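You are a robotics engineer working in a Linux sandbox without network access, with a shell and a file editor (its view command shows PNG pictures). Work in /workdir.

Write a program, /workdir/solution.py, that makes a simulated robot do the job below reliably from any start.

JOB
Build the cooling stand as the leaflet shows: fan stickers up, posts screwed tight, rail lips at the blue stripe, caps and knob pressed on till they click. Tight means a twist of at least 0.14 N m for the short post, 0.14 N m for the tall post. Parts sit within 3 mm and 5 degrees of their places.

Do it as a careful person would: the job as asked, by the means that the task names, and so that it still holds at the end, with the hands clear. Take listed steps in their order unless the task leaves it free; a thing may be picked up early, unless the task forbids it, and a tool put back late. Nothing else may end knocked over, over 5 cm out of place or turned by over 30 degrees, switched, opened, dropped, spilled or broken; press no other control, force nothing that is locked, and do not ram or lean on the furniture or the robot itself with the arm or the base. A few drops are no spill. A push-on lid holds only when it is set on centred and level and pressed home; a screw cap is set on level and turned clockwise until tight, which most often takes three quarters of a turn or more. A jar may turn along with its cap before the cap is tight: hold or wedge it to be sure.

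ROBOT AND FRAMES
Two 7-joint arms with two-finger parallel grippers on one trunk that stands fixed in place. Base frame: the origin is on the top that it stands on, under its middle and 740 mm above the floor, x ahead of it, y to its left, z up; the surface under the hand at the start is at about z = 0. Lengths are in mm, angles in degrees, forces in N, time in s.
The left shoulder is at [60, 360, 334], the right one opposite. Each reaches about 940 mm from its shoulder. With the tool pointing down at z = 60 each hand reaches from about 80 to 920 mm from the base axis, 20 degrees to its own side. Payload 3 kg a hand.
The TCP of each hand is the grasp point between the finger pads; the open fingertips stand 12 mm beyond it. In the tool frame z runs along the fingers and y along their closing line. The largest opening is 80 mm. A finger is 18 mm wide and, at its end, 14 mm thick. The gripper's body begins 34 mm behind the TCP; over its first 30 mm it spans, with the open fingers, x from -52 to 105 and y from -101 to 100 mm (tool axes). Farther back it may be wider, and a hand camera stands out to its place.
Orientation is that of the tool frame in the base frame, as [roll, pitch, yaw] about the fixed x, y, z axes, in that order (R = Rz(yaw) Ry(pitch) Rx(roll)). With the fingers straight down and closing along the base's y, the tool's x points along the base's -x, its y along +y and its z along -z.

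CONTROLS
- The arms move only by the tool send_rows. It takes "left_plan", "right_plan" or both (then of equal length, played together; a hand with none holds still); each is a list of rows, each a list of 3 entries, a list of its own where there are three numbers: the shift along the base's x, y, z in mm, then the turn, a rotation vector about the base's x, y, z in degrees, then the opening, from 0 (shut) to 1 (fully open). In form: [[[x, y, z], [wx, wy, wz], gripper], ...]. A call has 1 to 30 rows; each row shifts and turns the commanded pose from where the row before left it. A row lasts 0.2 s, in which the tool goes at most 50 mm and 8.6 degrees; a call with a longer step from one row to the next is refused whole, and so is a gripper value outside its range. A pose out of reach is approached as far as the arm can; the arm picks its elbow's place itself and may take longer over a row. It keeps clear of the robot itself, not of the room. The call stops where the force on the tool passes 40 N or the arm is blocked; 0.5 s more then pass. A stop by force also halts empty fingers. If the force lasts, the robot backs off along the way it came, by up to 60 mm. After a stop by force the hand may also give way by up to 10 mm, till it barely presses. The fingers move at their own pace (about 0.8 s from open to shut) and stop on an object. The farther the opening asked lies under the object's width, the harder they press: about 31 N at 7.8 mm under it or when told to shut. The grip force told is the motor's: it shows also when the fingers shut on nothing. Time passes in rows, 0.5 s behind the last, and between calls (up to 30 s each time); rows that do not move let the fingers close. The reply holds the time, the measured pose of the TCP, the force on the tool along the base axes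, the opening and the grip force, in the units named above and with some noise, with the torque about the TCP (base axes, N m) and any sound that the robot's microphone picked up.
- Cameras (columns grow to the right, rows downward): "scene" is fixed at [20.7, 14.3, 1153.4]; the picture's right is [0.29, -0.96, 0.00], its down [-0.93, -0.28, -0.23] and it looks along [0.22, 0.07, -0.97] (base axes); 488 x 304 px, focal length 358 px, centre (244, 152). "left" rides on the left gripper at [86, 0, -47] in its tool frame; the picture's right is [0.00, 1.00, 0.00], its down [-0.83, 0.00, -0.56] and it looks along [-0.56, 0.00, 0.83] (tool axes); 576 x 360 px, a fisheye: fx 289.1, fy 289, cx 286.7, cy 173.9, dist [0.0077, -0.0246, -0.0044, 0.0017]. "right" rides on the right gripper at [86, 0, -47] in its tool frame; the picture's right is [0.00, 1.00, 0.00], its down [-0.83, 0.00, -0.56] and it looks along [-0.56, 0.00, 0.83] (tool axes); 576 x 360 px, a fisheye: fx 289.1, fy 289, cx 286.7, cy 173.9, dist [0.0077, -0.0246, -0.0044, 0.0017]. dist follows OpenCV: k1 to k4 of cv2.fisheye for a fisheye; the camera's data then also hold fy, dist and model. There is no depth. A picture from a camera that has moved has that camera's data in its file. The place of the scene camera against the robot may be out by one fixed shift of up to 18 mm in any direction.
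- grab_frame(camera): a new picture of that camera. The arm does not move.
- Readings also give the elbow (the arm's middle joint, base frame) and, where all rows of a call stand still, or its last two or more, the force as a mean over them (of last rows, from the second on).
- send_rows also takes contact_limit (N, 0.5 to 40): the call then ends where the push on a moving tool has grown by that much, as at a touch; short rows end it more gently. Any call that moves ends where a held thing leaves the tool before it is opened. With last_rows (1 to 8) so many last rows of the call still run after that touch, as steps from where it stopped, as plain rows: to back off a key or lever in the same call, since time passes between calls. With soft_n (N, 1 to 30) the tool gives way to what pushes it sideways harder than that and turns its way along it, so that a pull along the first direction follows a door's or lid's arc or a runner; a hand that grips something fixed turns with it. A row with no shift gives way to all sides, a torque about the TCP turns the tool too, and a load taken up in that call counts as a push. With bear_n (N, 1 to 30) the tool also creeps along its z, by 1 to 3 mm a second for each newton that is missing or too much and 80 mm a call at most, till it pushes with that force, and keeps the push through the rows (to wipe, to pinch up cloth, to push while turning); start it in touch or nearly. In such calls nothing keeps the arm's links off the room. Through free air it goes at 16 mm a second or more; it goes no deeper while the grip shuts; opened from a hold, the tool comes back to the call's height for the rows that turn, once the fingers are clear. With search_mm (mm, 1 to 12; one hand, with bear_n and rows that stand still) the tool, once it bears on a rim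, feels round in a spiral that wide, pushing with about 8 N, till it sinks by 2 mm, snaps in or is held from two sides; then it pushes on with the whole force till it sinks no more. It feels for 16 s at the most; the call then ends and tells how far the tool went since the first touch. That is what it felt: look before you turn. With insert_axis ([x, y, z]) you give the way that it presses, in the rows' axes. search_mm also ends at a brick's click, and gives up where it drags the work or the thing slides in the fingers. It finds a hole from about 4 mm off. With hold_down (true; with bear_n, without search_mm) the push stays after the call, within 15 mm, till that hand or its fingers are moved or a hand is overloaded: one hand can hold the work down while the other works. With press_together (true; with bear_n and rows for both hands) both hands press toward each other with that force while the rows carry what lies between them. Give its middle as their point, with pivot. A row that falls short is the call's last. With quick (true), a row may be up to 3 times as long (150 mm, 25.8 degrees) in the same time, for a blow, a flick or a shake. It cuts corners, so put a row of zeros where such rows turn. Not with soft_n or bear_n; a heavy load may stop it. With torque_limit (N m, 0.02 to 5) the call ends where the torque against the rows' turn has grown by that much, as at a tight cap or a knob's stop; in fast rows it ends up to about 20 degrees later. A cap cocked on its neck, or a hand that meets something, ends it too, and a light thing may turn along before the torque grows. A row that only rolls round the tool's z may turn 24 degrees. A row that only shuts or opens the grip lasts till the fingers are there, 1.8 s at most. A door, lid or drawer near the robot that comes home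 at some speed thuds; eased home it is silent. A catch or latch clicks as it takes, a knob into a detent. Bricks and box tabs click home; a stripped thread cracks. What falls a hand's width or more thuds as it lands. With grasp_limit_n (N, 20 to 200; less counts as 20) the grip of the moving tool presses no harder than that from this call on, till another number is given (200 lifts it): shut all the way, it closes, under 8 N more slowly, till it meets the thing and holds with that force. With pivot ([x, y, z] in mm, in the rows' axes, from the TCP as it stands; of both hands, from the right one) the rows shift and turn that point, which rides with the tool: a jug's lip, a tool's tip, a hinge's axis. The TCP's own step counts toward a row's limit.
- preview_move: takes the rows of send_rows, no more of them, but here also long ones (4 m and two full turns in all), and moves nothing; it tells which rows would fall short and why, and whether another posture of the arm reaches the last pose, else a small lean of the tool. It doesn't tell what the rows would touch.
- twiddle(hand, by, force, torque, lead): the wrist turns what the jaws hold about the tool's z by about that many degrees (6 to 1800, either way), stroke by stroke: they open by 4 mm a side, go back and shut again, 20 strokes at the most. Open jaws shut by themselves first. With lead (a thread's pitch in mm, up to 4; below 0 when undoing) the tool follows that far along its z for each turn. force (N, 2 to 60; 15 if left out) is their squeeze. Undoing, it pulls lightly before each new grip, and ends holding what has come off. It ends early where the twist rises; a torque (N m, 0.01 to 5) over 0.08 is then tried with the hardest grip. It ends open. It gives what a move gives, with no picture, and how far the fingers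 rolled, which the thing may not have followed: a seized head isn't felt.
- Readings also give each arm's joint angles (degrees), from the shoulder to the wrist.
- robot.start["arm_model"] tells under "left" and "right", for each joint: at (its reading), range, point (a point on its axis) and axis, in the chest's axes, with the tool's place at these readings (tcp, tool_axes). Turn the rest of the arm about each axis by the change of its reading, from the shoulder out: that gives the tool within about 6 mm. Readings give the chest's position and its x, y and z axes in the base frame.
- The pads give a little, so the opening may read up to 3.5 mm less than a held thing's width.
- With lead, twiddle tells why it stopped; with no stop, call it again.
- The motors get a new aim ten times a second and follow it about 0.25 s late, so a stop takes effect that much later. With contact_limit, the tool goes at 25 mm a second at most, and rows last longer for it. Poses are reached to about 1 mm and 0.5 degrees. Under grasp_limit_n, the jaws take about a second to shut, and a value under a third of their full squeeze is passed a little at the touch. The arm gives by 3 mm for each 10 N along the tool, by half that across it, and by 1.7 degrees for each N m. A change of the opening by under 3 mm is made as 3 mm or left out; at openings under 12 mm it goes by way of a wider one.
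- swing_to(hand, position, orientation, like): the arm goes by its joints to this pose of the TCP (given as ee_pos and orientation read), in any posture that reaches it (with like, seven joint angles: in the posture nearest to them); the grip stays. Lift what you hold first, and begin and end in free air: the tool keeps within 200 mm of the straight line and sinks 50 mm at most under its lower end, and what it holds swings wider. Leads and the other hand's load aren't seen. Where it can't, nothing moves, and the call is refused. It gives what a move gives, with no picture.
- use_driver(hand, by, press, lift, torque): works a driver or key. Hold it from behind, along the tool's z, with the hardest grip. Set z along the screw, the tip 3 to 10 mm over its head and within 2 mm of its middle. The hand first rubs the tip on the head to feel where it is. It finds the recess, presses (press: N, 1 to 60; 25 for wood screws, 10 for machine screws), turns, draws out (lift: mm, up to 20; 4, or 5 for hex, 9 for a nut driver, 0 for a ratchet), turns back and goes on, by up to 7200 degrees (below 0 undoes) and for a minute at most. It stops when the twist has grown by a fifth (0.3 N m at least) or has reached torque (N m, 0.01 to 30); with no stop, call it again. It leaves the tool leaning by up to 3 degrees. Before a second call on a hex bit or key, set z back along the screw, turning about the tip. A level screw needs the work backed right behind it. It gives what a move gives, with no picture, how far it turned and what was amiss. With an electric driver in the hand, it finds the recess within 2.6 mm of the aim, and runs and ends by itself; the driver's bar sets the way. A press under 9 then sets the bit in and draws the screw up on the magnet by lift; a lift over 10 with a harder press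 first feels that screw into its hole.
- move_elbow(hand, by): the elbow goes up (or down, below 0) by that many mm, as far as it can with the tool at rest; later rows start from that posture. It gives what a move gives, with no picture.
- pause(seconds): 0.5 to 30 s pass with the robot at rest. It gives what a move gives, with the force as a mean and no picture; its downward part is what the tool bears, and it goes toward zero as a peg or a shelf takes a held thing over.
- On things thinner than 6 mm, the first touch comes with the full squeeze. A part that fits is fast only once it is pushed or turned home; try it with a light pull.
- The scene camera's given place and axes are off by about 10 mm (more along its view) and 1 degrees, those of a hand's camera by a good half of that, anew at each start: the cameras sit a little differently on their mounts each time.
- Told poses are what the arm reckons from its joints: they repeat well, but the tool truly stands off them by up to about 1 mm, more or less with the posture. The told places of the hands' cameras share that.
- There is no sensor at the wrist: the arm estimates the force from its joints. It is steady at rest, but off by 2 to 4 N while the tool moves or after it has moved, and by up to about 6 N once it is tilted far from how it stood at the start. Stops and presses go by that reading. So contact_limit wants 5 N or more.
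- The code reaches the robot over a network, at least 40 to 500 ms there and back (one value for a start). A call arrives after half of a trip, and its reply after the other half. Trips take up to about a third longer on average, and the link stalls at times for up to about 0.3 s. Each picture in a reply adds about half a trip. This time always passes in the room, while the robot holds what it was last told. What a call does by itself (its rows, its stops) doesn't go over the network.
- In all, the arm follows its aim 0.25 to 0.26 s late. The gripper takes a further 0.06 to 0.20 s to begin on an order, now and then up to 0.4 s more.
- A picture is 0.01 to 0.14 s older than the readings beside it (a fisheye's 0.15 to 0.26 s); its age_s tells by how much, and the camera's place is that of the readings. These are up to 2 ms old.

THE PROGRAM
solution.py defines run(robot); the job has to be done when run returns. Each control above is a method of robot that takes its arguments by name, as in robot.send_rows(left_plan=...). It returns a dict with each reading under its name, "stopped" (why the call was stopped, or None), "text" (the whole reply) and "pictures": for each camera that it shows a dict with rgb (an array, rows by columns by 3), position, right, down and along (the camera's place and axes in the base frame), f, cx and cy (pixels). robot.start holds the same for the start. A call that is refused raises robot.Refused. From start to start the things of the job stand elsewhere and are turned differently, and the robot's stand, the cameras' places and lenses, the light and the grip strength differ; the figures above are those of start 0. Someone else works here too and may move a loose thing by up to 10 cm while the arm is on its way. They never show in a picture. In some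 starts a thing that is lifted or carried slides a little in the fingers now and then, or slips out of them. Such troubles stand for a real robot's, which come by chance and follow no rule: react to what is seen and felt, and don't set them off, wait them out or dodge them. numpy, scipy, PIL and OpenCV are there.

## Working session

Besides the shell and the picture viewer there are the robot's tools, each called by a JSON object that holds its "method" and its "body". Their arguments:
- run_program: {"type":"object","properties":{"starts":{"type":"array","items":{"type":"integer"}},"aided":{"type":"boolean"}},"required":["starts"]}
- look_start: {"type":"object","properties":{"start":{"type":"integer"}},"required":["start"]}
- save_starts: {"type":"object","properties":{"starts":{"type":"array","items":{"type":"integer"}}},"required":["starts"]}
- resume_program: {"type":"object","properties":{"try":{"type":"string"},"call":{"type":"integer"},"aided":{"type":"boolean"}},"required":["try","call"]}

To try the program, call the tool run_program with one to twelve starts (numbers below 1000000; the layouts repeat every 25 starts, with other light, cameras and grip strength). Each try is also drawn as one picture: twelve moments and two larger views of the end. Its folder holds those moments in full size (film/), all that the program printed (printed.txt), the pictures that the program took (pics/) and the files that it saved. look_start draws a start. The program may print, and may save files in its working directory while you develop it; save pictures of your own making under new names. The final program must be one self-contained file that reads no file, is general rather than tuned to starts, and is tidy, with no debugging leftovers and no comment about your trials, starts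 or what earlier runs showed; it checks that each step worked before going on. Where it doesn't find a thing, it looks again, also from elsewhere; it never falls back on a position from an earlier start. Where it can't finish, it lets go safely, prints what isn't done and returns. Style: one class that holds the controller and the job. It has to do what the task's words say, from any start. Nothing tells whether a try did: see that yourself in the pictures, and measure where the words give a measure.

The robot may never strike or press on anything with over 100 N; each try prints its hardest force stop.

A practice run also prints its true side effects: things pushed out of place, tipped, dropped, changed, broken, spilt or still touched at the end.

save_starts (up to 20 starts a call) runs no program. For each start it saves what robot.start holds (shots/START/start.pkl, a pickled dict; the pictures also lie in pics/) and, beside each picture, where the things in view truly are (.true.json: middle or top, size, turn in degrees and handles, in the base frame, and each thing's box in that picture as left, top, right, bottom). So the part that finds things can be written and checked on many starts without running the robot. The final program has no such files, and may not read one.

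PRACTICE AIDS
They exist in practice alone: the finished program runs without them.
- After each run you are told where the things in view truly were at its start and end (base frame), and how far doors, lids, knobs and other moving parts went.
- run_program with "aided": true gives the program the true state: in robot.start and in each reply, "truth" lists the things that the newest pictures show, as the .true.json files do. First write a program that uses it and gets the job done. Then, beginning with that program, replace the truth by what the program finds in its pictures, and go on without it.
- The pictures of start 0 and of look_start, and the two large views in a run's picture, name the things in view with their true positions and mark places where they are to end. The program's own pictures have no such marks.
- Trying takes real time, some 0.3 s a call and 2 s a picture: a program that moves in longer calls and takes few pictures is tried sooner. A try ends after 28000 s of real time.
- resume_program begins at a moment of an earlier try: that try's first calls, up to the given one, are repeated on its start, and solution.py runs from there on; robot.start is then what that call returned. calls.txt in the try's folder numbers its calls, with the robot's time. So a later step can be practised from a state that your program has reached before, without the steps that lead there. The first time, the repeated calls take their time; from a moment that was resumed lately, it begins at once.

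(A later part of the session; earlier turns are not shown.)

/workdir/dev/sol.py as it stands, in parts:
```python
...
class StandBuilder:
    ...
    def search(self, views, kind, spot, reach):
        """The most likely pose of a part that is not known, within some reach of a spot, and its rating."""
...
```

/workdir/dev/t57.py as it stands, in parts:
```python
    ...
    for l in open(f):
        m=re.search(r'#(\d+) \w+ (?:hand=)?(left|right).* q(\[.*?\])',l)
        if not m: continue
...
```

```bash
cd /workdir && cat dev/lg.py; python dev/lg.py 033_start98 1205 1330 q | cut -c1-230
```

```text
import sys,re
run,a,b=sys.argv[1],int(sys.argv[2]),int(sys.argv[3]); n=0
for l in open(f'/workdir/runs/{run}/debug.log'):
    m=re.match(r'  #(\d+) ',l)
    if m: n=int(m[1])
    if a<=n<=b:
        if 'grab_frame' in l or l.startswith(' view') or ('preview' in l and 'fall short' not in l): continue
        l=l.rstrip().replace('send_rows ','').replace(', ',',').replace('left_p=','L').replace('right_=','R').replace('[0.0,0.0,0.0]','0').replace('the force on the tool changed by as much as was asked; the commanded pose now lies on the row\'s line,as far along as the tool got','CONTACT').replace('; the commanded pose is now the measured one','').replace('-0.0','0').replace('.0,',',').replace('.0]',']')
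        if len(sys.argv)<5: l=re.sub(r' q\[[^\]]*\]','',l); l=re.sub(r'(-> t\S+ \[[^\]]*\]) \[[^\]]*\]',r'\1',l); l=re.sub(r'positi=.*like=','',l)
        print(l.strip()[:330])
#1205 swing_to hand=left positi=[407,392,647] orient=[180,23,-175] like=[-5,-44,0,118,0,83,0] -> t2184.5 [406.6,391.6,646.7] [179.8,22.5,-174.9] F[-2.6,1.5,-0.7] T0.26 w79.8 g0.0 q[-5,-44,0,118,0,83,0]
#1206 swing_to hand=left positi=[320,430,669] orient=[-180,25,-165] like=[-15,-55,0,120,0,90,0] -> t2185.6 [319.3,428.8,669] [-179.7,25.1,-164.9] F[-1.5,1.6,0] T0.15 w79.8 g0.1 q[-14,-55,0,120,0,90,0]
#1207 swing_to hand=right positi=[385,-249,120] orient=[180,0,-7] like=[19,-7,0,166,0,21,-155] -> t2190.1 [384.6,-250.1,119.9] [179.9,0.2,-6.8] F[2.3,-1.8,0.7] T04 w34.9 g0.1 q[21,-7,-3,166,-1,21,-154]
#1209 R(1,0,0,0.43) -> t2191.2 [384.9,-249.9,120.3] [179.9,0.1,-6.9] F[2.4,-1.8,0.7] T03 w34.9 g0.0 q[21,-7,-3,166,-1,21,-154]
fit close_in tall post v134 x[ 0.7 -0.   0.   0.   0.   0. ] d[0.2 0.1 0. ] share 0.96 n166 fill 0.42
#1211 R(2,[0.7,0.4,0],[0.1,-0.1,0.2],0.43) -> t2192.6 [386,-249.3,120.2] [179.9,0.1,-6.4] F[2,-1.9,0.5] T04 w34.9 g0.1 q[21,-7,-3,166,-1,21,-154]
#1212 R(16,[-0.4,-0.2,-56.7],[0.1,-0.1,-0.3],0.43) contac=10 -> t2196.4 [385.7,-249.3,63.6] [-179.8,-0.2,-6.4] F[1.7,-0.8,0.1] T0.04 w34.9 g0.1 q[21,7,-2,165,2,8,-157]
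#1213 R(4,[-0.1,-0.2,-3.1],[-0.2,0.2,-0.3],0.43) contac=10 -> t2197.8 [385.5,-249.1,60.5] [-179.8,-0.2,-6.9] F[1.5,-0.8,0.2] T0.03 w34.9 g0.0 q[21,7,-2,165,3,7,-156]
#1214 R(1,0,0,0.0) -> t2199.0 [385.5,-249.1,60.4] [179.9,0.2,-6.9] F[1.6,-0.7,-0.3] T0.01 w24.8 g30.3 q[22,7,-2,165,2,8,-156]
#1215 R(5,[0,0,59.5],0,0.0) -> t2200.7 [385.2,-249.5,120] [179.9,0,-7] F[2,-0.1,-1.2] T0.02 w24.8 g30.3 q[21,-7,-3,166,-1,21,-154]
#1216 swing_to hand=right positi=[330,-89,148] orient=[180,0,47] like=[9,-8,39,159,11,28,-190] -> t2202.8 [329.8,-88.9,148.1] [179.8,-0.1,46.9] F[2.9,-1.2,-0.4] T03 w24.8 g30.1 q[11,-8,36,159,10,28,-189]
#1217 swing_to hand=right positi=[210,-16,98] orient=[-180,10,76] like=[3,9,60,153,-18,33,-176] -> t2204.4 [209.7,-15.4,98.6] [-179.5,10.1,75.9] F[2.1,-0.9,0.3] T0.04 w24.8 g30.2 q[2,9,61,153,-18,34,-176]
#1218 swing_to hand=right positi=[95,71,145] orient=[180,0,101] like=[-5,27,85,147,-45,39,-163] -> t2205.9 [95.5,70.5,145.5] [179.8,0.1,100.5] F[3.6,-0.8,-0.5] T06 w24.8 g30.0 q[-5,28,85,147,-47,40,-162]
#1220 R(1,0,0,0.0) -> t2206.8 [95.3,70.6,145.5] [179.9,0.1,100.4] F[3.5,-0.8,-0.6] T06 w24.8 g30.1 q[-5,28,85,147,-46,40,-162]
fit find_in_hand tall post v135 x[ 1.8 -0.2 -3.2 -0.  -0.9  0. ] d[0.5 0.1 0.9] share 1.00 n83 fill 0.95
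fit find_seat plate v135 x[-0.6 -0.4 -0.1 -0.   0.  -0. ] d[0.1 0.4 0.5] share 0.90 n303 fill 1.00
#1222 R(2,[-0.3,-2.6,-3.9],[0.8,0.2,0.1],0.0) -> t2208.2 [94.8,68.1,141.7] [-179.9,-0.7,100.8] F[3.2,-0.7,0] T0.06 w24.8 g30.0 q[-5,28,84,148,-48,39,-162]
#1223 R(13,[0.2,-0.1,-47.6],[0,-0.2,-0.3],0.0) contac=10 -> t2211.4 [94.5,68.2,93.6] [179.8,-1,100.8] F[1.1,0.8,1.8] T0.04 w24.8 g30.0 q[9,30,67,147,-56,33,-156]
#1224 R(2,[0.5,-0.2,0],[-0.3,0.1,-0.3],0.0) -> t2212.5 [94.7,67.9,94] [179.8,-0.9,100.4] F[1.1,1.4,1.6] T0.03 w24.8 g29.9 q[9,30,67,147,-56,33,-156]
#1225 R(12,[0.3,0.1,-13.4],[-0.2,0.1,0.1],0.0) contac=10 -> t2214.3 [95.6,67.5,88.5] [179.8,-0.4,100.4] F[1.7,-1.2,-0.2] T0.11 w24.6 g29.8 q[11,30,66,146,-57,33,-155] stopped in row 6 (right hand): CONTACT
#1226 R(8,[-0.6,0.5,-7.9],[0.3,0.2,0.1],0.0) contac=10 -> t2215.5 [95.6,67.5,88.5] [179.8,-0.4,100.4] F[2,-1.5,-0.5] T0.11 w24.6 g29.9 q[11,30,66,146,-57,33,-155] stopped in row 3 (right hand): CONTACT
#1227 R(10,0,0,0.0) bear_n=10 search=4 insert=[0,0,-1] -> t2221.1 [94.8,64.3,88.3] [179.8,-0.7,99.6] F[1.9,-1,-0.6] T0.16 w24.6 g30.0 q[10,30,66,147,-57,32,-154] the right tool went since the first touch: [-0.5,-3,-0.1] | stopped 
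#1228 R(7,[0,0,-7.7],0,0.0) contac=10 -> t2222.4 [94.8,64.3,88.3] [179.8,-0.7,99.7] F[2.3,-1.7,0.4] T0.15 w24.6 g29.3 q[10,30,66,147,-57,32,-154] stopped in row 4 (right hand): CONTACT
TROUBLE #1228 v135 the tall post would not go onto its place
#1229 R(5,[0,0,57.2],0,0.0) -> t2224.1 [95.3,64.2,146.2] [-179.4,-0.5,99.4] F[2.7,0.1,-8.2] T-0.17 w24.8 g30.6 q[-8,28,87,149,-46,39,-162]
ONWARD #1229 seat_part tall post at [ 386. -249.   32.] r3 (0,0)
#1230 swing_to hand=right positi=[185,69,160] orient=[-180,0,100] like=[-17,35,87,144,-51,47,-171] -> t2225.5 [184.1,67.9,160.2] [-179.4,-0.2,100.3] F[-0.5,-3.1,-6.2] T04 w24.8 g29.9 q[-17,36,87,144,-52,48,-170]
#1231 swing_to hand=right positi=[94,70,145] orient=[180,0,101] like=[-5,32,85,147,-51,43,-159] -> t2226.7 [95.4,70.3,145.1] [-179.9,0,100.4] F[4.6,1.9,-8.2] T0.03 w24.6 g30.3 q[-6,34,85,146,-52,44,-158]
#1233 R(1,0,0,0.0) -> t2227.6 [95.4,70.3,145] [-179.9,0,100.4] F[4.7,1.8,-8.2] T0.02 w24.6 g30.4 q[-6,34,85,146,-52,44,-158]
fit find_in_hand tall post v136 x[-6.4 -1.5 -5.7  0.4 -5.6  0. ] d[0.9 0.2 1.3] share 0.44 n86 fill 0.80
fit find_in_hand tall post v136 x[-6.3 -1.2 -5.3  0.2 -5.1  0. ] d[0.9 0.2 1.3] share 0.37 n94 fill 0.87
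fit find_in_hand tall post v136 x[-5.4 -1.4 -3.1  0.  -3.9 -0. ] d[0.7 0.1 1.6] share 0.29 n114 fill 0.80
TROUBLE #1234 v136 the tall post is out of place in the fingers
ONWARD #1234 seat_part tall post at [ 386. -249.   32.] r3 (0,0)
#1235 swing_to hand=right positi=[185,70,160] orient=[-180,0,101] like=[-16,35,86,143,-51,47,-171] -> t2229.3 [183.4,69.4,160] [-179.5,0.2,100.5] F[0,-3.8,-5.5] T08 w24.6 g30.0 q[-16,36,87,143,-52,48,-170]
#1236 swing_to hand=right positi=[94,70,145] orient=[180,0,101] like=[-5,32,85,147,-51,43,-159] -> t2230.4 [94.6,70.3,145] [-179.8,-0.1,100.6] F[3.8,0.8,-7.7] T05 w24.4 g30.1 q[-6,34,85,147,-52,44,-158]
#1238 R(1,0,0,0.0) -> t2231.3 [94.6,70.4,145.1] [-179.8,-0.1,100.5] F[3.4,0.5,-7.6] T05 w24.4 g29.7 q[-6,34,85,147,-52,44,-158]
fit find_in_hand tall post v137 x[-6.7 -1.1 -6.2  0.1 -3.1  0. ] d[1.  0.2 1.3] share 0.38 n84 fill 0.78
fit find_in_hand tall post v137 x[-7.8 -1.  -5.6  0.1 -3.6  0. ] d[0.9 0.2 1.3] share 0.38 n92 fill 0.86
fit find_in_hand tall post v137 x[-2.3 -1.  -2.7 -0.  -1.4  0. ] d[0.6 0.1 0.5] share 0.20 n123 fill 0.76
TROUBLE #1239 v137 the tall post is out of place in the fingers
ONWARD #1239 set_down tall post at [ 386. -249.   32.] r6 (0,0) [ 386. -249.    0.]
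#1240 swing_to hand=right positi=[354,-60,153] orient=[167,22,46] like=[-1,12,51,136,-23,62,-162] -> t2233.8 [353.2,-59.1,153.2] [166.7,21,46.5] F[2.5,0.9,-6.5] T0.04 w23.9 g29.3 q[-2,12,52,136,-24,61,-162]
#1241 swing_to hand=right positi=[386,-249,121] orient=[180,0,0] like=[4,-7,16,166,6,21,-165] -> t2235.6 [385.4,-249.4,121.2] [179.3,-0.1,0.1] F[1.3,2.9,-7.5] T01 w24.4 g30.2 q[3,-8,18,166,4,21,-164]
#1243 R(1,0,0,0.0) -> t2236.4 [384.9,-249.4,121.5] [179.3,-0.3,-0.1] F[1.4,1.7,-6.5] T0.01 w24.4 g30.1 q[3,-8,18,166,5,21,-164]
fit find_in_hand tall post v138 x[ 6.   1.2  4.1 -0.2  3.2  0. ] d[0.5 0.1 0.3] share 0.44 n117 fill 0.76
fit find_in_hand tall post v138 x[ 5.   1.2  2.8 -0.   0.2 -0. ] d[0.5 0.1 0.4] share 0.30 n132 fill 0.79
fit find_in_hand tall post v138 x[-1.   0.9 -3.7 -0.1 -1.5 -0. ] d[0.7 0.1 0.4] share 0.35 n105 fill 0.72
#1245 R(2,[-1.6,-0.2,0],[0.6,-0.4,-0.1],0.0) -> t2238.0 [383.4,-249.8,121.8] [-179.6,-0.2,-0.3] F[1.8,-0.1,-7] T05 w24.4 g29.9 q[4,-8,17,167,8,21,-166]
#1246 R(30,[-0.1,0.2,-57.8],[-0.5,-0.5,0.1],0.0) contac=10 -> t2242.1 [383.6,-250.7,91.9] [-178.5,-0.6,0.1] F[2,0.2,-7.4] T0.14 w23.9 g30.4 q[3,-1,16,167,6,13,-167] stopped in row 17 (right hand): CONTACT
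#1247 R(15,[-0.3,1.1,-27.9],[-1.6,-0.1,-0.3],0.0) contac=10 -> t2243.3 [383.4,-250.5,92.4] [-178.7,-0.6,0] F[1.9,0.6,-6.4] T0.0 w23.9 g29.7 q[3,-1,16,167,6,13,-166] stopped in row 3 (right hand): CONTACT
TROUBLE #1247 v138 something is in the way of setting the tall post down
#1248 R(3,[0,0,28.8],0,0.0) -> t2244.5 [383.8,-249.3,121.1] [-179.9,-0.9,0.1] F[1.8,1.7,-9.2] T0.02 w24.4 g29.9 q[4,-8,17,167,6,20,-165]
ONWARD #1248 set_down tall post at [ 386. -249.   32.] r2 (0,0) [ 410. -180.    0.]
#1249 swing_to hand=right positi=[410,-180,121] orient=[-180,0,0] like=[27,0,0,158,0,23,-153] -> t2246.2 [409.8,-181.3,121.8] [-179.6,-0.1,0] F[1.8,-6.5,-5.9] T0.04 w24.6 g29.9 q[23,-1,4,158,1,22,-154]
#1251 R(1,0,0,0.0) -> t2247.2 [410.5,-180.4,122] [-179.7,0.1,0] F[2.2,-5.8,-6.2] T0.03 w24.6 g29.8 q[23,0,4,158,1,23,-154]
fit find_in_hand tall post v139 x[ 1.6  1.1 -1.5 -0.1 -0.4 -0. ] d[0.7 0.1 1.6] share 0.26 n97 fill 0.74
fit find_in_hand tall post v139 x[-0.2  1.6 -0.6 -0.2 -0.5 -0. ] d[0.6 0.1 0.9] share 0.30 n110 fill 0.75
fit find_in_hand tall post v139 x[-0.   1.2 -3.1 -0.1 -1.7 -0. ] d[0.6 0.1 0.3] share 0.38 n128 fill 0.80
#1253 R(2,[-2.8,0.3,0],[-0.4,-0.8,-0.2],0.0) -> t2248.5 [407.9,-179.5,122.6] [-179.8,-0.9,-0.1] F[2.9,-5.6,-5.3] T0.04 w24.6 g29.7 q[24,-1,4,158,0,22,-152]
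#1254 R(30,[-0.2,-0.6,-58.6],[-0.3,0.2,-0.1],0.0) contac=10 -> t2252.6 [407.3,-181,94.5] [-178.9,-0.9,-0.2] F[3.2,-3,-6.5] T08 w23.7 g30.1 q[23,4,4,158,1,16,-154] stopped in row 17 (right hand): CONTACT
#1255 R(17,[0.4,0.9,-30.5],[-1.2,0.2,0],0.0) contac=10 -> t2253.9 [406.8,-181.3,94.2] [-179.4,-0.8,-0.2] F[3,-2.4,-6.1] T-0.15 w23.7 g30.2 q[23,4,4,158,-1,16,-152] stopped in row 4 (right hand): CONTACT
TROUBLE #1255 v139 something is in the way of setting the tall post down
#1256 R(3,[0,0,27.6],0,0.0) -> t2255.1 [406.9,-180.4,121.6] [179.3,-0.6,-0.1] F[1,0.7,-9] T-0.12 w23.9 g30.4 q[23,-1,5,158,-2,22,-150]
ONWARD #1256 set_down tall post at [ 386. -249.   32.] r7 (0,0) [ 320. -180.    0.]
#1257 swing_to hand=right positi=[320,-180,121] orient=[180,0,0] like=[10,-13,30,171,18,21,-157] -> t2256.8 [319.9,-179.9,121.7] [-179.1,0.2,0] F[3.1,1.7,-8.4] T-0.16 w24.4 g29.8 q[13,-12,26,171,18,21,-158]
#1259 R(1,0,0,0.0) -> t2257.7 [320,-180,121.5] [-179.1,0.2,0] F[3.2,1.5,-8.4] T-0.17 w24.4 g29.7 q[13,-12,26,171,18,21,-158]
fit find_in_hand tall post v140 x[ 2.   1.2 -1.2 -0.2  0.  -0. ] d[0.7 0.1 1.7] share 0.25 n84 fill 0.87
fit find_in_hand tall post v140 x[ 2.9  1.1 -2.  -0.2  2.1  0. ] d[0.7 0.1 1.1] share 0.38 n90 fill 0.86
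fit find_in_hand tall post v140 x[ 2.7  1.2 -1.6 -0.1 -0.1 -0. ] d[0.5 0.1 0.3] share 0.37 n133 fill 0.87
#1261 R(2,[-2.3,-0.1,0],[-1,-0.9,-0.2],0.0) -> t2259.3 [317.4,-180.4,121.3] [179.8,-0.8,0] F[3,0.3,-7.5] T-0.14 w24.1 g29.5 q[12,-13,28,172,16,20,-155]
#1262 R(30,[0.3,0.3,-57.3],[0.1,0.1,-0.2],0.0) contac=10 -> t2263.0 [317.3,-181.3,96.8] [-179.5,-0.9,-0.1] F[0.9,-2.4,-5.9] T0.03 w23.7 g29.6 q[10,-6,29,172,12,13,-154] stopped in row 15 (right hand): CONTACT
#1263 R(18,[0.4,1.2,-32.8],[-0.6,0.2,-0.1],0.0) contac=10 -> t2264.1 [317.2,-181.2,97.2] [-179.6,-0.8,-0.2] F[1.4,-2.6,-6.5] T01 w23.7 g29.9 q[10,-6,29,172,12,13,-153] stopped in row 2 (right hand): CONTACT
TROUBLE #1263 v140 something is in the way of setting the tall post down
#1264 R(3,[0,0,24.5],0,0.0) -> t2265.3 [317.1,-180.4,120.9] [179.4,-0.9,-0.2] F[2.9,-0.1,-9.8] T0.01 w23.9 g29.6 q[12,-13,28,172,15,20,-154]
ONWARD #1264 set_down tall post at [ 386. -249.   32.] r6 (0,0) [ 380. -330.    0.]
#1265 swing_to hand=right positi=[380,-330,121] orient=[-180,0,-30] like=[-4,-11,11,170,6,20,-149] -> t2267.0 [380.2,-330,121.1] [-179.6,0.5,-29.7] F[1.9,1.3,-6.6] T0.01 w23.9 g30.1 q[-2,-11,9,170,6,21,-150]
#1267 R(1,0,0,0.0) -> t2267.9 [379.6,-329.8,121.3] [-179.6,0.2,-30.1] F[1.7,-0.1,-6.4] T02 w23.9 g30.2 q[-2,-11,9,170,6,20,-149]
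fit find_in_hand tall post v141 x[ 0.4  1.2 -0.9 -0.2 -0.8 -0. ] d[0.7 0.1 1.3] share 0.39 n82 fill 0.50
fit find_in_hand tall post v141 x[ 1.1  1.2 -1.  -0.2  1.3 -0. ] d[0.7 0.1 0.6] share 0.32 n92 fill 0.41
fit find_in_hand tall post v141 x[-0.1  1.2  1.3  0.  -1.  -0. ] d[0.6 0.1 0.3] share 0.37 n129 fill 0.44
#1269 R(2,[-1.6,0.8,0],[-0.9,-0.5,-0.1],0.0) -> t2269.4 [378.2,-329.7,121.8] [179.9,-0.6,-30.1] F[2.4,-1.7,-5.9] T07 w23.9 g30.2 q[-3,-11,10,171,4,20,-147]
#1270 R(30,[-0.2,0.7,-57.8],[0,-0.1,-0.1],0.0) contac=10 -> t2273.0 [378.1,-330.1,98] [-179.9,-0.7,-30] F[3.2,0.3,-6.1] T02 w23.7 g29.9 q[-4,-5,10,171,3,14,-146] stopped in row 15 (right hand): CONTACT
#1271 R(19,[-0.1,1.1,-34],[-0.2,0.1,-0.2],0.0) contac=10 -> t2274.0 [378.5,-330,98] [179.8,-0.8,-30.1] F[2.5,-0.3,-6.6] T04 w23.7 g29.4 q[-4,-5,11,171,1,14,-145] stopped in row 2 (right hand): CONTACT
TROUBLE #1271 v141 something is in the way of setting the tall post down
#1272 R(3,[0,0,23.1],0,0.0) -> t2275.4 [378.4,-329.1,121.1] [179.5,-0.8,-30] F[3,1.1,-7.6] T-0.11 w23.7 g30.1 q[-3,-11,10,171,3,20,-146]
ONWARD #1272 set_down tall post at [ 386. -249.   32.] r2 (0,0) [ 440. -390.    0.]
#1273 swing_to hand=right positi=[440,-390,121] orient=[-180,0,-30] like=[-5,-2,0,160,0,22,-155] -> t2276.8 [439.5,-389.6,121.2] [-179.6,0.1,-29.9] F[1.8,-0.3,-4.7] T0.02 w23.7 g30.2 q[-7,-2,3,160,1,22,-156]
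#1275 R(1,0,0,0.0) -> t2277.7 [439.6,-389.9,120.8] [-179.6,0.1,-30] F[1.3,1.3,-5.4] T0.01 w23.7 g30.2 q[-8,-2,3,160,1,22,-156]
fit find_in_hand tall post v142 x[ 3.3  0.7  5.2 -0.6  6.9  0. ] d[0.6 0.1 0.3] share 0.61 n104 fill 0.28
fit find_in_hand tall post v142 x[ 2.9  0.8  6.6 -1.4  2.5  0. ] d[0.4 0.1 0.3] share 0.84 n128 fill 0.28
fit find_in_hand tall post v142 x[ 2.6  0.8  1.8 -1.3  2.9  0. ] d[0.5 0.1 0.3] share 0.80 n127 fill 0.28
#1277 R(2,[-2.9,1.7,0],[1.6,1,-0.2],0.0) -> t2279.1 [437.5,-389.2,122.2] [-179,1.6,-30.1] F[3.7,-4.3,-4.9] T0.03 w23.7 g30.1 q[-7,-2,3,160,4,24,-158]
#1278 R(13,[-0.8,1,-46.4],[0.4,0,-0.1],0.0) contac=10 -> t2281.4 [437.2,-389.4,98.9] [-178.8,1.5,-30.4] F[2,-3.3,-6.7] T0.01 w23.7 g30.0 q[-7,2,3,159,5,19,-159] stopped in row 8 (right hand): CONTACT
#1279 R(7,[-0.5,1.2,-23.1],[0.2,0.2,0.2],0.0) contac=10 -> t2282.5 [436.7,-388.9,98.3] [-178.7,1.6,-30.3] F[2.8,-3.4,-6.9] T02 w23.7 g30.5 q[-7,2,3,160,5,19,-159] stopped in row 2 (right hand): CONTACT
TROUBLE #1279 v142 something is in the way of setting the tall post down
#1280 R(3,[0,0,22.9],0,0.0) -> t2283.7 [435.8,-386.5,121.1] [-179,1.7,-30.3] F[1.2,1.3,-8.7] T0.04 w23.7 g30.0 q[-7,-2,3,160,4,24,-158]
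#1281 R(30,[0,0,-89.1],0,0.0) contac=10 -> t2286.3 [436.8,-389.2,98.9] [-178.7,1.7,-30.3] F[2.3,-3,-6.7] T0.12 w23.7 g29.5 q[-7,2,3,159,5,19,-159] stopped in row 10 (right hand): CONTACT
#1282 R(30,[-1,2.7,-84.7],[-0.3,0.2,0],0.0) contac=10 -> t2287.6 [436.5,-389.1,98.7] [-178.7,1.7,-30.3] F[2.5,-3.2,-6.8] T0.09 w23.7 g30.4 q[-7,2,3,159,5,19,-159] stopped in row 3 (right hand): CONTACT
#1283 R(1,0,0,0.43) -> t2289.4 [436.6,-389.2,98.8] [-178.7,1.8,-30.3] F[1.4,-0.3,-1.3] T0.07 w34.6 g0.1 q[-7,2,3,159,6,19,-159]
#1284 R(3,[-0.3,-0.4,22.3],0,0.43) -> t2290.7 [435.7,-387.9,120.7] [-178.7,1.8,-30.3] F[2.5,1,-1.7] T0.0 w34.6 g0.0 q[-7,-2,3,160,5,24,-159]
#1285 R(1,0,0,1.0) -> t2291.9 [435.7,-387.8,120.6] [-178.7,1.8,-30.3] F[2.4,1.1,-1.6] T0.0 w80.0 g0.0 q[-7,-2,3,160,5,24,-159]
#1286 swing_to hand=right positi=[485,-391,167] orient=[180,-34,180] like=[7,14,-11,125,0,75,-4] -> t2296.3 [484.8,-390.5,167.6] [-179.8,-34.2,179.9] F[1.5,0.7,0.2] T0.17 w80.0 g0.1 q[6,14,-10,125,0,75,-4]
#1287 R(1,0,0,1.0) -> t2297.2 [484.8,-390.4,167.7] [-179.8,-34.2,180] F[1.6,0.7,0.2] T0.16 w80.0 g0.1 q[6,14,-10,125,0,75,-4]
#1289 swing_to hand=right positi=[429,-397,149] orient=[180,5,-150] like=[-8,-10,3,164,9,22,-44] -> t2299.5 [429.4,-397.5,148.8] [-179.9,5.3,-149.7] F[2.1,-0.3,-1.4] T04 w80.0 g0.1 q[-7,-10,1,164,9,22,-44]
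#1290 R(1,0,0,1.0) -> t2300.3 [429.3,-397.4,148.5] [-180,5.2,-149.8] F[2.2,-0.3,-1.4] T03 w80.0 g0.1 q[-7,-10,1,164,9,22,-44]
#1292 swing_to hand=right positi=[447,-401,149] orient=[-180,5,-55] like=[-18,-5,12,156,9,33,-139] -> t2303.7 [446.8,-400.9,148.7] [179.8,4.9,-54.9] F[1.6,0.1,0.1] T0.02 w80.0 g0.0 q[-12,-5,6,156,7,33,-138]
#1293 R(1,0,0,1.0) -> t2304.6 [446.9,-400.9,148.8] [179.8,4.9,-55] F[1.6,0.2,0.1] T0.02 w80.0 g0.1 q[-12,-5,6,156,7,33,-138]
#1295 swing_to hand=right positi=[452,-391,149] orient=[180,5,0] like=[-12,-4,7,154,0,35,-185] -> t2306.7 [452.5,-390.9,148.4] [180,5,0.2] F[2.8,-1.3,0.2] T0.02 w80.0 g0.0 q[-9,-4,4,154,0,35,-184]
#1296 R(1,0,0,1.0) -> t2307.5 [452.5,-391,148.5] [180,4.9,0] F[2.8,-1.2,0.2] T0.03 w80.0 g0.1 q[-9,-4,4,154,0,35,-184]
#1298 swing_to hand=right positi=[441,-379,149] orient=[180,5,85] like=[-30,-8,29,159,-2,28,96] -> t2315.2 [440.9,-378.2,148.6] [-179.9,5,85.1] F[3,0.5,0] T0.02 w80.0 g0.0 q[-31,-8,30,159,-2,28,96]
#1299 R(1,0,0,1.0) -> t2316.0 [440.9,-378.2,148.6] [-179.9,5,85.1] F[3,0.5,0] T0.02 w80.0 g0.1 q[-31,-8,30,159,-2,28,96]
SEEK 13 #1300 v143-147 16s tall post [ 440. -391.   62.] (40,270) (2.6,[437,-390,60]) [('tall post',[437,-389,60],'up')]
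MOVE #1300 seat_part tall post at [ 437. -389.   60.] r7 (0,0)
#1301 R(1,0,0,0.43) -> t2334.3 [440.9,-378.2,148.6] [-179.9,5,85.1] F[3,0.5,0.1] T0.03 w34.9 g0.1 q[-31,-8,30,159,-2,28,96]
#1302 swing_to hand=right positi=[437,-389,148] orient=[-180,0,-32] like=[-4,-7,0,160,0,27,-153] -> t2341.0 [437.4,-389.1,148] [179.9,0,-31.8] F[2.3,-0.7,0.4] T0.08 w34.9 g0.0 q[-2,-8,-2,160,-1,27,-152]
#1304 R(1,0,0,0.43) -> t2342.0 [437.4,-389.1,148] [179.9,0,-31.8] F[2.3,-0.6,0.5] T0.07 w34.9 g0.0 q[-2,-8,-2,160,-1,27,-152]
fit close_in tall post v148 x[-0.4  0.   0.   0.   0.   0. ] d[0.2 0.1 0. ] share 0.87 n166 fill 0.15
#1306 R(2,[-0.4,-0.2,0],[0.1,-0.1,0],0.43) -> t2343.3 [437.4,-389.1,148] [179.9,0,-31.8] F[2.3,-0.6,0.4] T0.09 w34.9 g0.1 q[-2,-8,-2,160,-1,27,-152]
#1307 R(16,[-0.4,-0.2,-57.1],[0.1,-0.1,0],0.43) contac=10 -> t2347.1 [437.5,-389.6,90.8] [179.9,0,-31.8] F[2.6,-1,1.4] T0.23 w34.9 g0.1 q[-2,4,-2,160,0,16,-153]
#1308 R(3,[-0.5,0.3,-2.9],[0.1,-0.1,0],0.43) contac=10 -> t2348.3 [437,-388.8,88.3] [179.9,0,-31.8] F[2.6,-0.8,1.7] T0.18 w34.9 g0.1 q[-2,4,-2,160,0,16,-153]
#1309 R(1,0,0,0.0) -> t2349.3 [436.7,-389.1,88.2] [-179.6,-0.2,-31.8] F[1.7,-2.1,1.8] T0.19 w24.1 g30.2 q[-2,4,-2,160,2,15,-154]
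#1310 R(5,[0,0,59.8],0,0.0) -> t2350.9 [436.1,-388.6,147] [179.9,0,-31.9] F[1.5,-0.5,-9.4] T-0.12 w23.9 g30.3 q[-2,-8,-2,160,-1,27,-152]
#1311 swing_to hand=right positi=[421,-128,162] orient=[163,17,29] like=[-4,8,41,136,-23,60,-158] -> t2353.1 [422.5,-128.6,163.4] [163.4,17,29.3] F[2.8,-1.9,-3.6] T0.1 w23.9 g29.8 q[-4,8,42,136,-22,59,-158]
#1312 swing_to hand=right positi=[94,70,145] orient=[180,0,101] like=[-5,27,85,147,-45,39,-163] -> t2354.9 [222.2,18.9,119] [173.9,7.3,78.4] F[3.5,-6.9,-3.8] T0.06 w23.9 g30.3 q[-8,18,73,148,-40,41,-160] stopped (right hand): the 
TROUBLE #1312 v148 the right arm did not reach its posture
ONWARD #1312 seat_part tall post at [ 437. -389.   60.] r6 (0,0)
#1313 swing_to hand=right positi=[94,70,145] orient=[180,0,71] like=[-5,27,85,147,-45,39,-133] -> t2356.3 [172.4,44,127.1] [175.4,3.8,76.5] F[2.3,-1.6,0.6] T0.03 w0.0 g23.2 q[-8,22,79,148,-43,40,-149] stopped (right hand): the hel
TROUBLE #1313 v148 the tall post slipped out of the right hand
#1314 R(1,0,0,0.14) -> t2357.5 [174.2,42.5,126.5] [175.2,4.1,75.8] F[2.5,-2,0.2] T0.01 w10.9 g0.1 q[-8,22,78,148,-43,40,-149]
#1315 R(1,0,0,1.0) -> t2358.9 [174.2,42.5,126.4] [175.2,4.1,75.8] F[2.4,-2,0.1] T0.02 w80.0 g0.1 q[-8,22,78,148,-43,40,-149]
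#1316 swing_to hand=right positi=[213,64,207] orient=[-180,-34,-150] like=[60,10,3,124,18,76,24] -> t2363.9 [212.6,64.6,207.4] [-179.9,-34,-150.1] F[2.5,0.4,-0.3] T0.13 w80.0 g0.0 q[60,10,3,124,18,76,24]
#1317 R(1,0,0,1.0) -> t2364.7 [212.7,64.5,207.3] [-179.9,-34,-150] F[2.6,0.4,-0.2] T0.13 w80.0 g0.1 q[60,10,3,124,18,76,24]
#1319 swing_to hand=right positi=[119,42,174] orient=[-180,5,180] like=[119,-9,-38,154,-20,34,98] -> t2367.5 [118.3,41.7,173.9] [-179.8,4.8,179.8] F[3.1,-2.2,0] T01 w80.0 g0.1 q[114,-9,-33,154,-18,34,96]
#1320 R(1,0,0,1.0) -> t2368.3 [118.6,41.7,174] [-179.7,4.8,179.9] F[3.1,-2.2,0] T0.0 w80.0 g0.0 q[114,-9,-33,154,-17,34,96]
#1322 swing_to hand=right positi=[274,8,224] orient=[-180,5,-86] like=[74,-13,-15,152,-1,37,-34] -> t2372.6 [273.4,7.8,224] [179.8,4.9,-86.2] F[2.3,-0.3,-0.6] T0.02 w80.0 g0.0 q[72,-13,-13,152,0,37,-35]
#1323 swing_to hand=right positi=[206,-3,174] orient=[180,5,-55] like=[67,-12,0,160,9,29,-65] -> t2374.1 [205.6,-3.1,173.2] [180,4.8,-55.1] F[2.8,-0.4,-0.4] T0.12 w80.0 g0.1 q[66,-12,1,160,9,29,-65]
#1324 R(1,0,0,1.0) -> t2374.9 [205.8,-3,173.3] [180,4.8,-55.2] F[2.7,-0.4,-0.4] T0.12 w80.0 g0.2 q[66,-12,1,160,9,29,-65]
#1326 swing_to hand=right positi=[222,70,174] orient=[180,5,30] like=[54,2,14,142,4,40,-145] -> t2377.9 [221.6,69.3,173.4] [179.9,5.1,29.9] F[2.9,0.4,1.1] T0.06 w80.0 g0.0 q[64,2,4,142,4,40,-145]
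#1327 R(1,0,0,1.0) -> t2378.7 [221.8,69.3,173.6] [179.9,5,29.8] F[2.9,0.3,1.1] T0.06 w80.0 g0.0 q[64,2,4,142,4,40,-145]
#1329 swing_to hand=right positi=[206,87,174] orient=[-180,5,55] like=[45,4,26,139,-1,42,-163] -> t2380.5 [205.2,87.5,173.6] [179.8,5,54.8] F[3,0.2,0] T04 w80.0 g0.0 q[47,4,25,139,-1,42,-163]
#1330 R(1,0,0,1.0) -> t2381.3 [205.3,87.4,173.6] [179.8,5,54.7] F[3,0.2,0] T05 w80.0 g0.0 q[47,4,25,139,-1,42,-163]
```

```bash
cd /workdir && grep -h "search=4" runs/0[23]*/debug.log | sed -E 's/.*(the (left|right) tool went.*)/\1/' | cut -c1-260 | sed -E 's/\[[^]]*\]/[]/; s/(left|right)/X/g' | sort | uniq -c | sort -rn | head; grep -n "#1227 " runs/033_start98/debug.log | cut -c1-700; cat dev/dbg.py | head -80
```

```text
      8 the X tool went since the first touch: [] | heard: snap | stopped in row 10 (X hand): it sank and bears again, or is held from two sides; the commanded pose is now the measured one
      7 the X tool went since the first touch: [] | stopped in row 10 (X hand): it sank and bears again, or is held from two sides; the commanded pose is now the measured one
      3 the X tool went since the first touch: []
1562:  #1227 send_rows right_=(10, [0.0, 0.0, 0.0], [0.0, 0.0, 0.0], 0.0) bear_n=10 search=4 insert=[0, 0, -1] -> t2221.1 [94.8, 64.3, 88.3] [179.8, -0.7, 99.6] F[1.9, -1.0, -0.6] T0.16 w24.6 g30.0 q[10, 30, 66, 147, -57, 32, -154] the right tool went since the first touch: [-0.5, -3.0, -0.1] | stopped in row 10 (right hand): it sank and bears again, or is held from two sides; the commanded pose is now the measured one


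import pickle, time, traceback, sys
np.set_printoptions(suppress=True,precision=1,linewidth=190)
LOG=open('debug.log','w')
def log(*a): print(*a,file=LOG,flush=True)
class Logger:
    def __init__(s,robot): s.robot=robot; s.start=robot.start; s.Refused=robot.Refused; s.n=0; s.last=None
    def __getattr__(s,name):
        def call(**k):
            s.n+=1; d={a:(b if not a.endswith('plan') else (len(b),np.sum([x[0] for x in b],0).round(1).tolist(),np.sum([x[1] for x in b],0).round(1).tolist(),round(b[-1][2],2))) for a,b in k.items()}
            d={a:np.round(b).astype(int).tolist() if isinstance(b,list) else b for a,b in d.items()}
            head=f"  #{s.n} {name} {' '.join(f'{a[:6]}={b}' for a,b in d.items())}"
            try: r=getattr(s.robot,name)(**k)
            except s.Refused as e: log(head,'REFUSED',e); raise
            h=k.get('hand') or ('left' if 'left_plan' in k else 'right')
            if name=='grab_frame': s.last=r
            if h+'_ee_pos' in r:
                extra=[l for l in r['text'].split('\n') if not l.startswith(('stops so far','hardest press','left_','right_','chest','t:','left joints','right joints','head'))]
                log(head,f"-> t{r['t']} {r[h+'_ee_pos']} {r[h+'_orientation']} F{r[h+'_contact_force']} T{r[h+'_torque'][2]} w{r[h+'_gripper_width']} g{r[h+'_grip_force']} q{np.round(r[h+'_joint angles']).astype(int).tolist()} {' | '.join(extra)}")
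            else: log(head, r['text'][:300] if 'fall short' in r.get('text','') else '')
            return r
        return call
_fit=fit_pose
KIND={id(m):k for k,m in MODELS.items()}
FITS=[]; VIEWS=[]; SEEKS=[]
def fit_pose(views,model,pose,spread,pivot=None,blockers=()):
    f=_fit(views,model,pose,spread,pivot,blockers); who=sys._getframe(1).f_code.co_name
    if who in ('close_in','find_in_hand','find_seat','check_seat'):
        log(f' fit {who} {KIND[id(model)]} v{views[0].n} x{f.x} d{f.doubt[:3]} share {f.share:.2f} n{f.count} fill {f.filled:.2f}')
        FITS.append((who,[v.n for v in views],KIND[id(model)],pose,spread,pivot,list(blockers),f.pose))
    return f
def tell(m):
    if not m: return str(m)
    a=m.action.__name__; t=f"{a} {m.part.kind} at {middle(m.part.model,m.part.pose).round()} {m.hand[0]}{m.cost:.0f}"
    if a in ('shove','rake'): return t+f" {m.push.part.kind if a=='rake' else ''} by {m.push.shift.round()} tilt {tilt_of(getattr(m.push,'pose',m.part.pose)@m.grip):.0f}"
    return t+f" {m.tilts}"+(f" {m.rest[:3,3].round()}" if a=='set_down' else '')
def brief(p): return (p.kind,middle(p.model,p.pose).round().astype(int).tolist(),p.pose[2,:3].round(2).tolist() if p.pose[2,2]<.999 else 'up')+(('SEATED',) if p.seated else ())
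class Dbg(StandBuilder):
    def look(s,hand):
        v=super().look(hand); v.n=len(VIEWS); v.hand=hand; v.truth=s.robot.last.get('truth'); log(f' view {v.n}')
        d={k:x for k,x in vars(v).items() if k not in ('colours','gradients')}; d['rgb']=cv2.imencode('.png',d['rgb'].astype(np.uint8))[1]; VIEWS.append(d)
        return v
    def state(s): return dict(plate=s.plate,leaflet=s.leaflet,edges=s.edges,clutter=list(s.clutter),parts=[(p.kind,p.pose,p.seated) for p in s.parts],seats=[next((i for i,p in enumerate(s.parts) if p is t.part),None) for t in s.seats])
    def survey(s):
        old=list(s.parts); rec=dict(s.state(),kind=None,first=len(VIEWS),call=s.robot.n); super().survey(); SEEKS.append(dict(rec,last=len(VIEWS),found=s.state()))
        log(f'SURVEY #{s.robot.n} plate',s.plate[:2,3],round(heading(s.plate[:,0]),1),[brief(p) for p in s.parts if not any(p is o for o in old)] if old else f'{len(s.parts)} parts, leaflet {s.leaflet is not None}')
    def seek(s,lost):
        s.rated=None; old=list(s.parts); rec=dict(s.state(),kind=lost.kind,spot=lost.spot,first=len(VIEWS),call=s.robot.n); t0=time.process_time(); super().seek(lost); SEEKS.append(dict(rec,last=len(VIEWS),found=s.state()))
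        log(f'SEEK {len(SEEKS)-1} #{s.robot.n} v{rec["first"]}-{len(VIEWS)-1} {time.process_time()-t0:.0f}s',lost.kind,lost.spot.round(),lost.reaches,s.rated,[brief(p) for p in s.parts if not any(p is o for o in old)])
    def search(s,*a):
        r=super().search(*a); s.rated=(round(float(r[1]),1),middle(MODELS[a[1]],r[0]).round().tolist()); return r
    def show(s,tag,m,seat):
        if m: log(f'{tag} #{s.robot.n}',tell(m))
        return m
    def next_move(s,seat): return s.show('MOVE',super().next_move(seat),seat)
    def onward(s,h,seat): return s.show('ONWARD',super().onward(h,seat),seat)
    def stroke(s,h,axis,angle):
        t=super().stroke(h,axis,angle); log(f' stroke {angle} twist {t:.2f}'); return t
    def attempt(s,action,*a):
        try: action(*a); return True
        except (RuntimeError,s.robot.Refused) as e: log(f'TROUBLE #{s.robot.n} v{len(VIEWS)-1}',e)
        except Exception as e: log(f'TROUBLE BUG #{s.robot.n}',traceback.format_exc())
        return False
    def finish(s,t0):
        log('END',s.now['t'],f'{time.time()-t0:.0f}s real {time.process_time():.0f}s cpu',s.robot.n,'calls','left:',[t.kind for t in s.seats if not t.done])
        for k in range(0,len(VIEWS),80): pickle.dump(VIEWS[k:k+80],open(f'views{k//80}.pkl','wb'))
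        pickle.dump(dict(views=None,fits=FITS,seeks=SEEKS,tint=s.tint,mount=s.mount,start={k:v for k,v in s.robot.start.items() if k!='pictures'}),open('dump.pkl','wb'))
BUILDER=Dbg
def run(robot):
    s=BUILDER(Logger(robot)); t0=time.time()
    try: s.build()
    finally: s.finish(t0)
```

```bash
cd /workdir && cat > dev/t60.py <<'E'
import re,glob,sys
kinds=sys.argv[1]
for f in sorted(glob.glob('/workdir/runs/0[23][0-9]_*/debug.log')):
    if int(f.split('/')[3][:3])<27: continue
    L=open(f).read().split('\n')
    for i,l in enumerate(L):
        if l.startswith('fit find_seat') and L[i-1].startswith('fit find_in_hand') and re.search(kinds,L[i-1]):
            fit=re.search(r'find_in_hand (.*?) v\d+ x\[(.*?)\] d\[(.*?)\] share (\S+)',L[i-1])
            out=[]
            for k in L[i+1:i+14]:
                if k.startswith('TROUBLE'): out.append('TROUBLE');break
                if 'torque' in k or 'swing' in k or 'grab' in k: break
                m=re.search(r'\((\d+), \[([^\]]*)\].*-> t\S+ \[([^\]]*)\]',k)
                if m and ('contac' in k or 'search' in k):
                    z=float(m[3].split(',')[2]); dz=float(m[2].split(',')[2])
                    out.append(('S' if 'search' in k else '')+f'{dz:.1f}>{z:.1f}'+('!' if 'stopped' in k else ''))
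            x=[float(v) for v in fit[2].split()]
            print(f.split('/')[3],fit[1],x[0],x[2],x[4],'sh',fit[4],' '.join(out[1:]))
E
python dev/t60.py post | awk '{print}' | cut -c1-150 | tail -95
```

```text
(no output)
```

```bash
cd /workdir && sed -i "s/L=open(f).read().split('\\\\n')/L=[l.strip() for l in open(f)]/" dev/t60.py && python dev/t60.py post | cut -c5-120 | tail -100
```

```text
start44 tall post 1.9 -1.5 -2.5 sh 0.93 -13.0>87.9! -6.3>87.9!
start45 short post 0.3 0.1 -0.4 sh 0.88 -13.2>65.5! -5.3>65.5!
start45 short post 0.7 -1.2 -0.9 sh 0.80 -13.1>64.7! -6.0>64.7!
start45 tall post 1.5 -1.4 -2.5 sh 0.95 -13.2>89.4! -6.6>89.3!
start45 tall post 2.5 -1.1 -3.0 sh 0.96 -13.2>88.6! -6.0>88.6!
start48 short post -0.3 0.6 -0.4 sh 0.91 -13.5>64.9! -4.9>64.9!
start48 short post -0.0 -0.4 -0.5 sh 0.85 -13.2>64.5! -5.5>64.5!
start48 tall post 0.8 -0.9 -1.6 sh 0.91 -13.3>88.8! -5.9>88.8!
start48 tall post 0.5 -0.6 -0.7 sh 0.81 -13.6>88.6! -5.6>88.5!
start27 short post 0.3 -0.2 -2.4 sh 0.89 -12.9>65.4! -4.7>65.4
start27 short post 0.0 -0.4 -1.3 sh 0.88 -13.7>65.4! -5.1>65.3!
start27 tall post 1.9 -1.1 -2.4 sh 0.94 -12.3>89.2
start27 tall post 1.1 -1.5 -0.7 sh 0.94 -13.0>87.9! -6.5>87.9!
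start33 short post -0.2 -0.3 -0.6 sh 0.93 -12.9>65.2! -5.3>65.2!
start33 short post -0.5 0.3 -0.1 sh 0.84 -13.9>65.6! -5.1>65.6!
start33 tall post 2.5 -1.3 -3.1 sh 0.89 -13.0>88.7! -6.6>88.7!
start33 tall post 1.1 -1.6 -2.5 sh 0.78 -13.5>88.4! -5.7>88.4!
start35 short post -0.1 -0.2 -1.3 sh 0.88 -12.7>65.5! -5.9>65.5!
start35 short post -0.1 -0.1 -1.7 sh 0.88 -12.8>65.4! -5.9>65.4!
start35 tall post 1.4 -1.0 -2.9 sh 0.99 -12.8>88.8! -6.5>88.8!
start35 tall post 1.8 -1.4 -2.9 sh 0.94 -13.6>89.1! -7.1>89.1!
start40 short post 0.6 -0.4 -0.3 sh 0.96 -13.0>65.1! -5.4>65.1!
start40 short post 0.4 -0.5 0.1 sh 0.89 -13.3>64.9! -5.6>64.9!
start40 tall post 1.5 -1.1 -2.1 sh 0.84 -12.9>88.8! -6.6>88.8!
start40 tall post 2.1 -1.5 -2.5 sh 0.89 -12.9>88.2! -6.2>88.2!
start46 short post 0.4 -0.9 -0.5 sh 0.85 -12.8>64.3! -5.5>64.3!
start46 short post 0.8 -0.9 -0.4 sh 0.78 -13.2>64.5! -5.8>64.5!
start46 tall post 1.4 -1.0 -2.4 sh 0.93 -13.0>89.7! -6.7>89.7!
start46 tall post 1.5 -0.9 -2.3 sh 0.91 -12.8>88.9! -6.5>88.9!
start73 short post -0.2 0.2 -1.0 sh 0.91 -13.5>65.0! -4.6>65.0!
start73 short post 0.5 -1.0 -0.6 sh 0.88 -13.2>64.5! -5.6>64.6!
start73 tall post 1.5 -1.0 -2.8 sh 0.95 -12.9>88.8! -5.9>88.8!
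start73 tall post 1.1 -1.3 -2.1 sh 0.93 -12.6>88.3! -6.0>88.3!
start74 short post 0.4 -0.0 -0.5 sh 0.88 -13.4>64.8! -3.9>64.8!
start74 short post 0.0 -0.0 -0.3 sh 0.83 -13.5>64.9! -5.1>64.9!
start74 tall post 2.2 -1.7 -2.3 sh 0.93 -13.1>88.7! -6.7>88.7!
start74 tall post 1.2 -1.2 -1.8 sh 0.91 -13.3>88.9! -6.6>88.9!
start25 short post 0.7 -0.5 -0.8 sh 0.96 -13.1>64.7! -5.3>64.7!
start25 short post 0.5 -0.6 0.0 sh 0.95 -13.4>64.8! -5.4>64.8!
start25 tall post 2.2 -1.5 -2.4 sh 0.90 -13.1>89.3! -6.6>89.3!
start25 tall post 2.0 -1.1 -2.0 sh 0.89 -13.2>89.1! -6.2>89.1!
start26 short post 1.4 -1.5 -1.0 sh 0.96 -13.8>65.7! -7.2>65.7!
start26 short post 0.3 -0.6 -0.1 sh 0.80 -12.2>64.3! -4.8>64.3!
start26 tall post 1.7 -2.0 -0.6 sh 0.93 -13.3>88.9! -7.0>88.9!
start26 tall post 1.7 -2.5 -1.2 sh 0.95 -13.0>88.9! -7.3>88.9!
start29 short post -0.3 -0.3 0.1 sh 0.94 -13.1>65.5! -5.7>65.5!
start29 short post 0.7 -1.0 -1.0 sh 0.82 -13.1>64.5! -5.6>64.4!
start29 tall post 1.7 -1.2 -2.6 sh 0.93 -13.5>89.6! -6.2>89.7!
start29 tall post 1.0 -1.4 -2.3 sh 0.86 -12.8>88.8! -7.4>88.8!
start30 short post 1.0 -0.5 -0.8 sh 0.78 -13.2>65.3! -5.4>65.3!
start30 short post -0.1 -10.3 0.3 sh 0.72 -12.6>64.2! -5.7>64.2!
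start30 tall post 1.6 -0.5 -2.5 sh 0.89 -12.8>89.4! -6.5>89.4!
start30 tall post 1.8 -1.2 -2.8 sh 0.90 -13.1>88.9! -6.3>88.9!
start31 short post -0.4 -0.0 -1.1 sh 0.82 -13.6>65.3! -5.4>65.3!
start31 short post 0.1 -0.7 0.6 sh 0.78 -13.1>65.0! -5.7>65.0!
start31 tall post 1.7 -1.5 -2.2 sh 0.91 -12.4>89.4! -6.7>89.4!
start31 tall post 1.1 -1.5 -2.3 sh 0.90 -12.9>88.6! -7.0>88.6!
start34 short post -0.1 0.1 -0.7 sh 0.87 -12.6>65.7! -5.3>65.7!
start34 short post -0.2 -0.2 -1.1 sh 0.94 -13.5>65.6! -5.6>65.6!
start34 tall post 0.7 -1.2 -1.5 sh 0.97 -13.4>89.4! -6.2>89.3!
start34 tall post 1.6 -1.8 -2.5 sh 0.94 -12.8>89.2! -6.6>89.2!
start37 short post -0.2 -0.1 0.5 sh 0.76 -13.4>64.7! -5.3>64.7!
start37 short post 0.7 -1.1 -0.9 sh 0.81 -13.2>64.4! -5.8>64.4!
start37 tall post 1.2 -1.4 -2.2 sh 0.88 -13.2>88.3! -6.3>88.3!
start37 tall post 2.5 -1.7 -2.3 sh 0.95 -13.3>89.4! -6.7>89.4!
start38 short post 0.5 -0.2 -1.4 sh 0.80 -12.9>65.0! -6.0>65.0!
start38 short post 0.5 -0.4 -0.5 sh 0.85 -12.6>65.3! -6.0>65.3!
start38 tall post 1.6 -1.6 -2.6 sh 0.91 -13.4>89.3! -6.4>89.3!
start38 tall post 1.0 -0.7 -2.5 sh 0.88 -13.3>89.3! -5.9>89.3!
start39 short post -1.0 -0.1 -0.5 sh 0.80 -13.5>65.1! -5.1>65.1!
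start39 short post -0.2 -0.5 -0.7 sh 0.89 -13.0>65.0! -5.5>65.0!
start39 tall post 2.1 -1.2 -3.3 sh 0.94 -13.0>88.6! -6.5>88.5!
start39 tall post 1.6 -1.3 -2.9 sh 0.99 -13.5>88.7! -6.0>88.7!
start41 short post 0.3 -0.3 -0.8 sh 0.91 -13.3>65.1! -6.1>65.1!
start41 short post -0.2 -0.4 1.3 sh 0.85 -12.5>64.5! -5.2>64.5!
start41 tall post 1.9 -1.8 -2.0 sh 0.84 -13.1>88.2! -6.2>88.2!
start41 tall post 1.9 -1.3 -1.7 sh 0.85 -13.0>89.0! -6.5>89.0!
start42 short post -0.5 0.4 -0.8 sh 0.94 -12.9>65.4! -5.6>65.4!
start42 short post -0.1 -0.2 -0.3 sh 0.83 -12.9>64.9! -5.4>64.9!
start42 tall post 0.4 -0.8 -2.0 sh 0.79 -12.8>88.5! -6.0>88.5!
start42 tall post 1.7 -1.4 -2.3 sh 0.93 -13.5>88.3! -5.9>88.3!
start43 short post -0.5 0.4 -0.9 sh 0.89 -12.6>65.7! -5.2>65.7!
start43 short post -0.2 -0.4 0.6 sh 0.88 -14.0>65.2! -5.7>65.2!
start43 tall post 1.0 -1.3 -2.1 sh 0.93 -12.7>89.6! -7.3>89.6!
start43 tall post 1.6 -1.8 -2.2 sh 0.93 -13.4>89.5! -7.9>89.5! S0.0>89.2! -7.6>89.2! TROUBLE
start43 tall post -0.7 0.1 -2.9 sh 0.92 -13.1>89.4! -8.2>89.4! S0.0>89.3! -8.1>89.3! TROUBLE
start43 tall post -1.4 0.5 -3.4 sh 0.92 -12.8>89.6! -7.6>89.6! S0.0>89.3 -7.3>89.3!
start47 short post 0.5 -0.1 -0.5 sh 0.96 -13.8>64.9! -4.5>64.9!
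start47 short post 0.1 0.0 -0.8 sh 0.88 -13.5>65.2! -4.8>65.2!
start47 tall post 1.8 -0.8 -2.5 sh 0.93 -13.3>89.2! -5.9>89.2!
start47 tall post 2.2 -1.4 -3.0 sh 0.95 -12.7>88.9! -6.4>89.0!
start52 short post -0.5 -0.1 -1.5 sh 0.77 -12.7>65.4! -5.6>65.4!
start52 short post 0.3 -0.1 -0.3 sh 0.77 -12.8>64.8! -4.8>64.8!
start52 tall post 1.7 -1.2 -2.9 sh 0.90 -13.1>88.9! -7.4>88.9!
start52 tall post -1.3 -0.2 0.8 sh 0.83 -13.4>88.8! -5.2>88.8!
start98 short post 0.8 -1.6 -1.0 sh 0.88 -13.5>65.2! -7.1>65.2!
start98 short post 1.4 -2.7 -0.8 sh 0.96 -13.6>70.9! S0.0>65.2! -7.1>65.2!
start98 tall post 0.9 -1.8 -2.0 sh 0.89 -13.2>88.2! -6.3>88.2!
start98 tall post 1.8 -3.2 -0.9 sh 1.00 -13.4>88.5! -7.9>88.5! S0.0>88.3! -7.7>88.3! TROUBLE
start98 tall post -4.9 -3.4 -5.2 sh 0.76 
```

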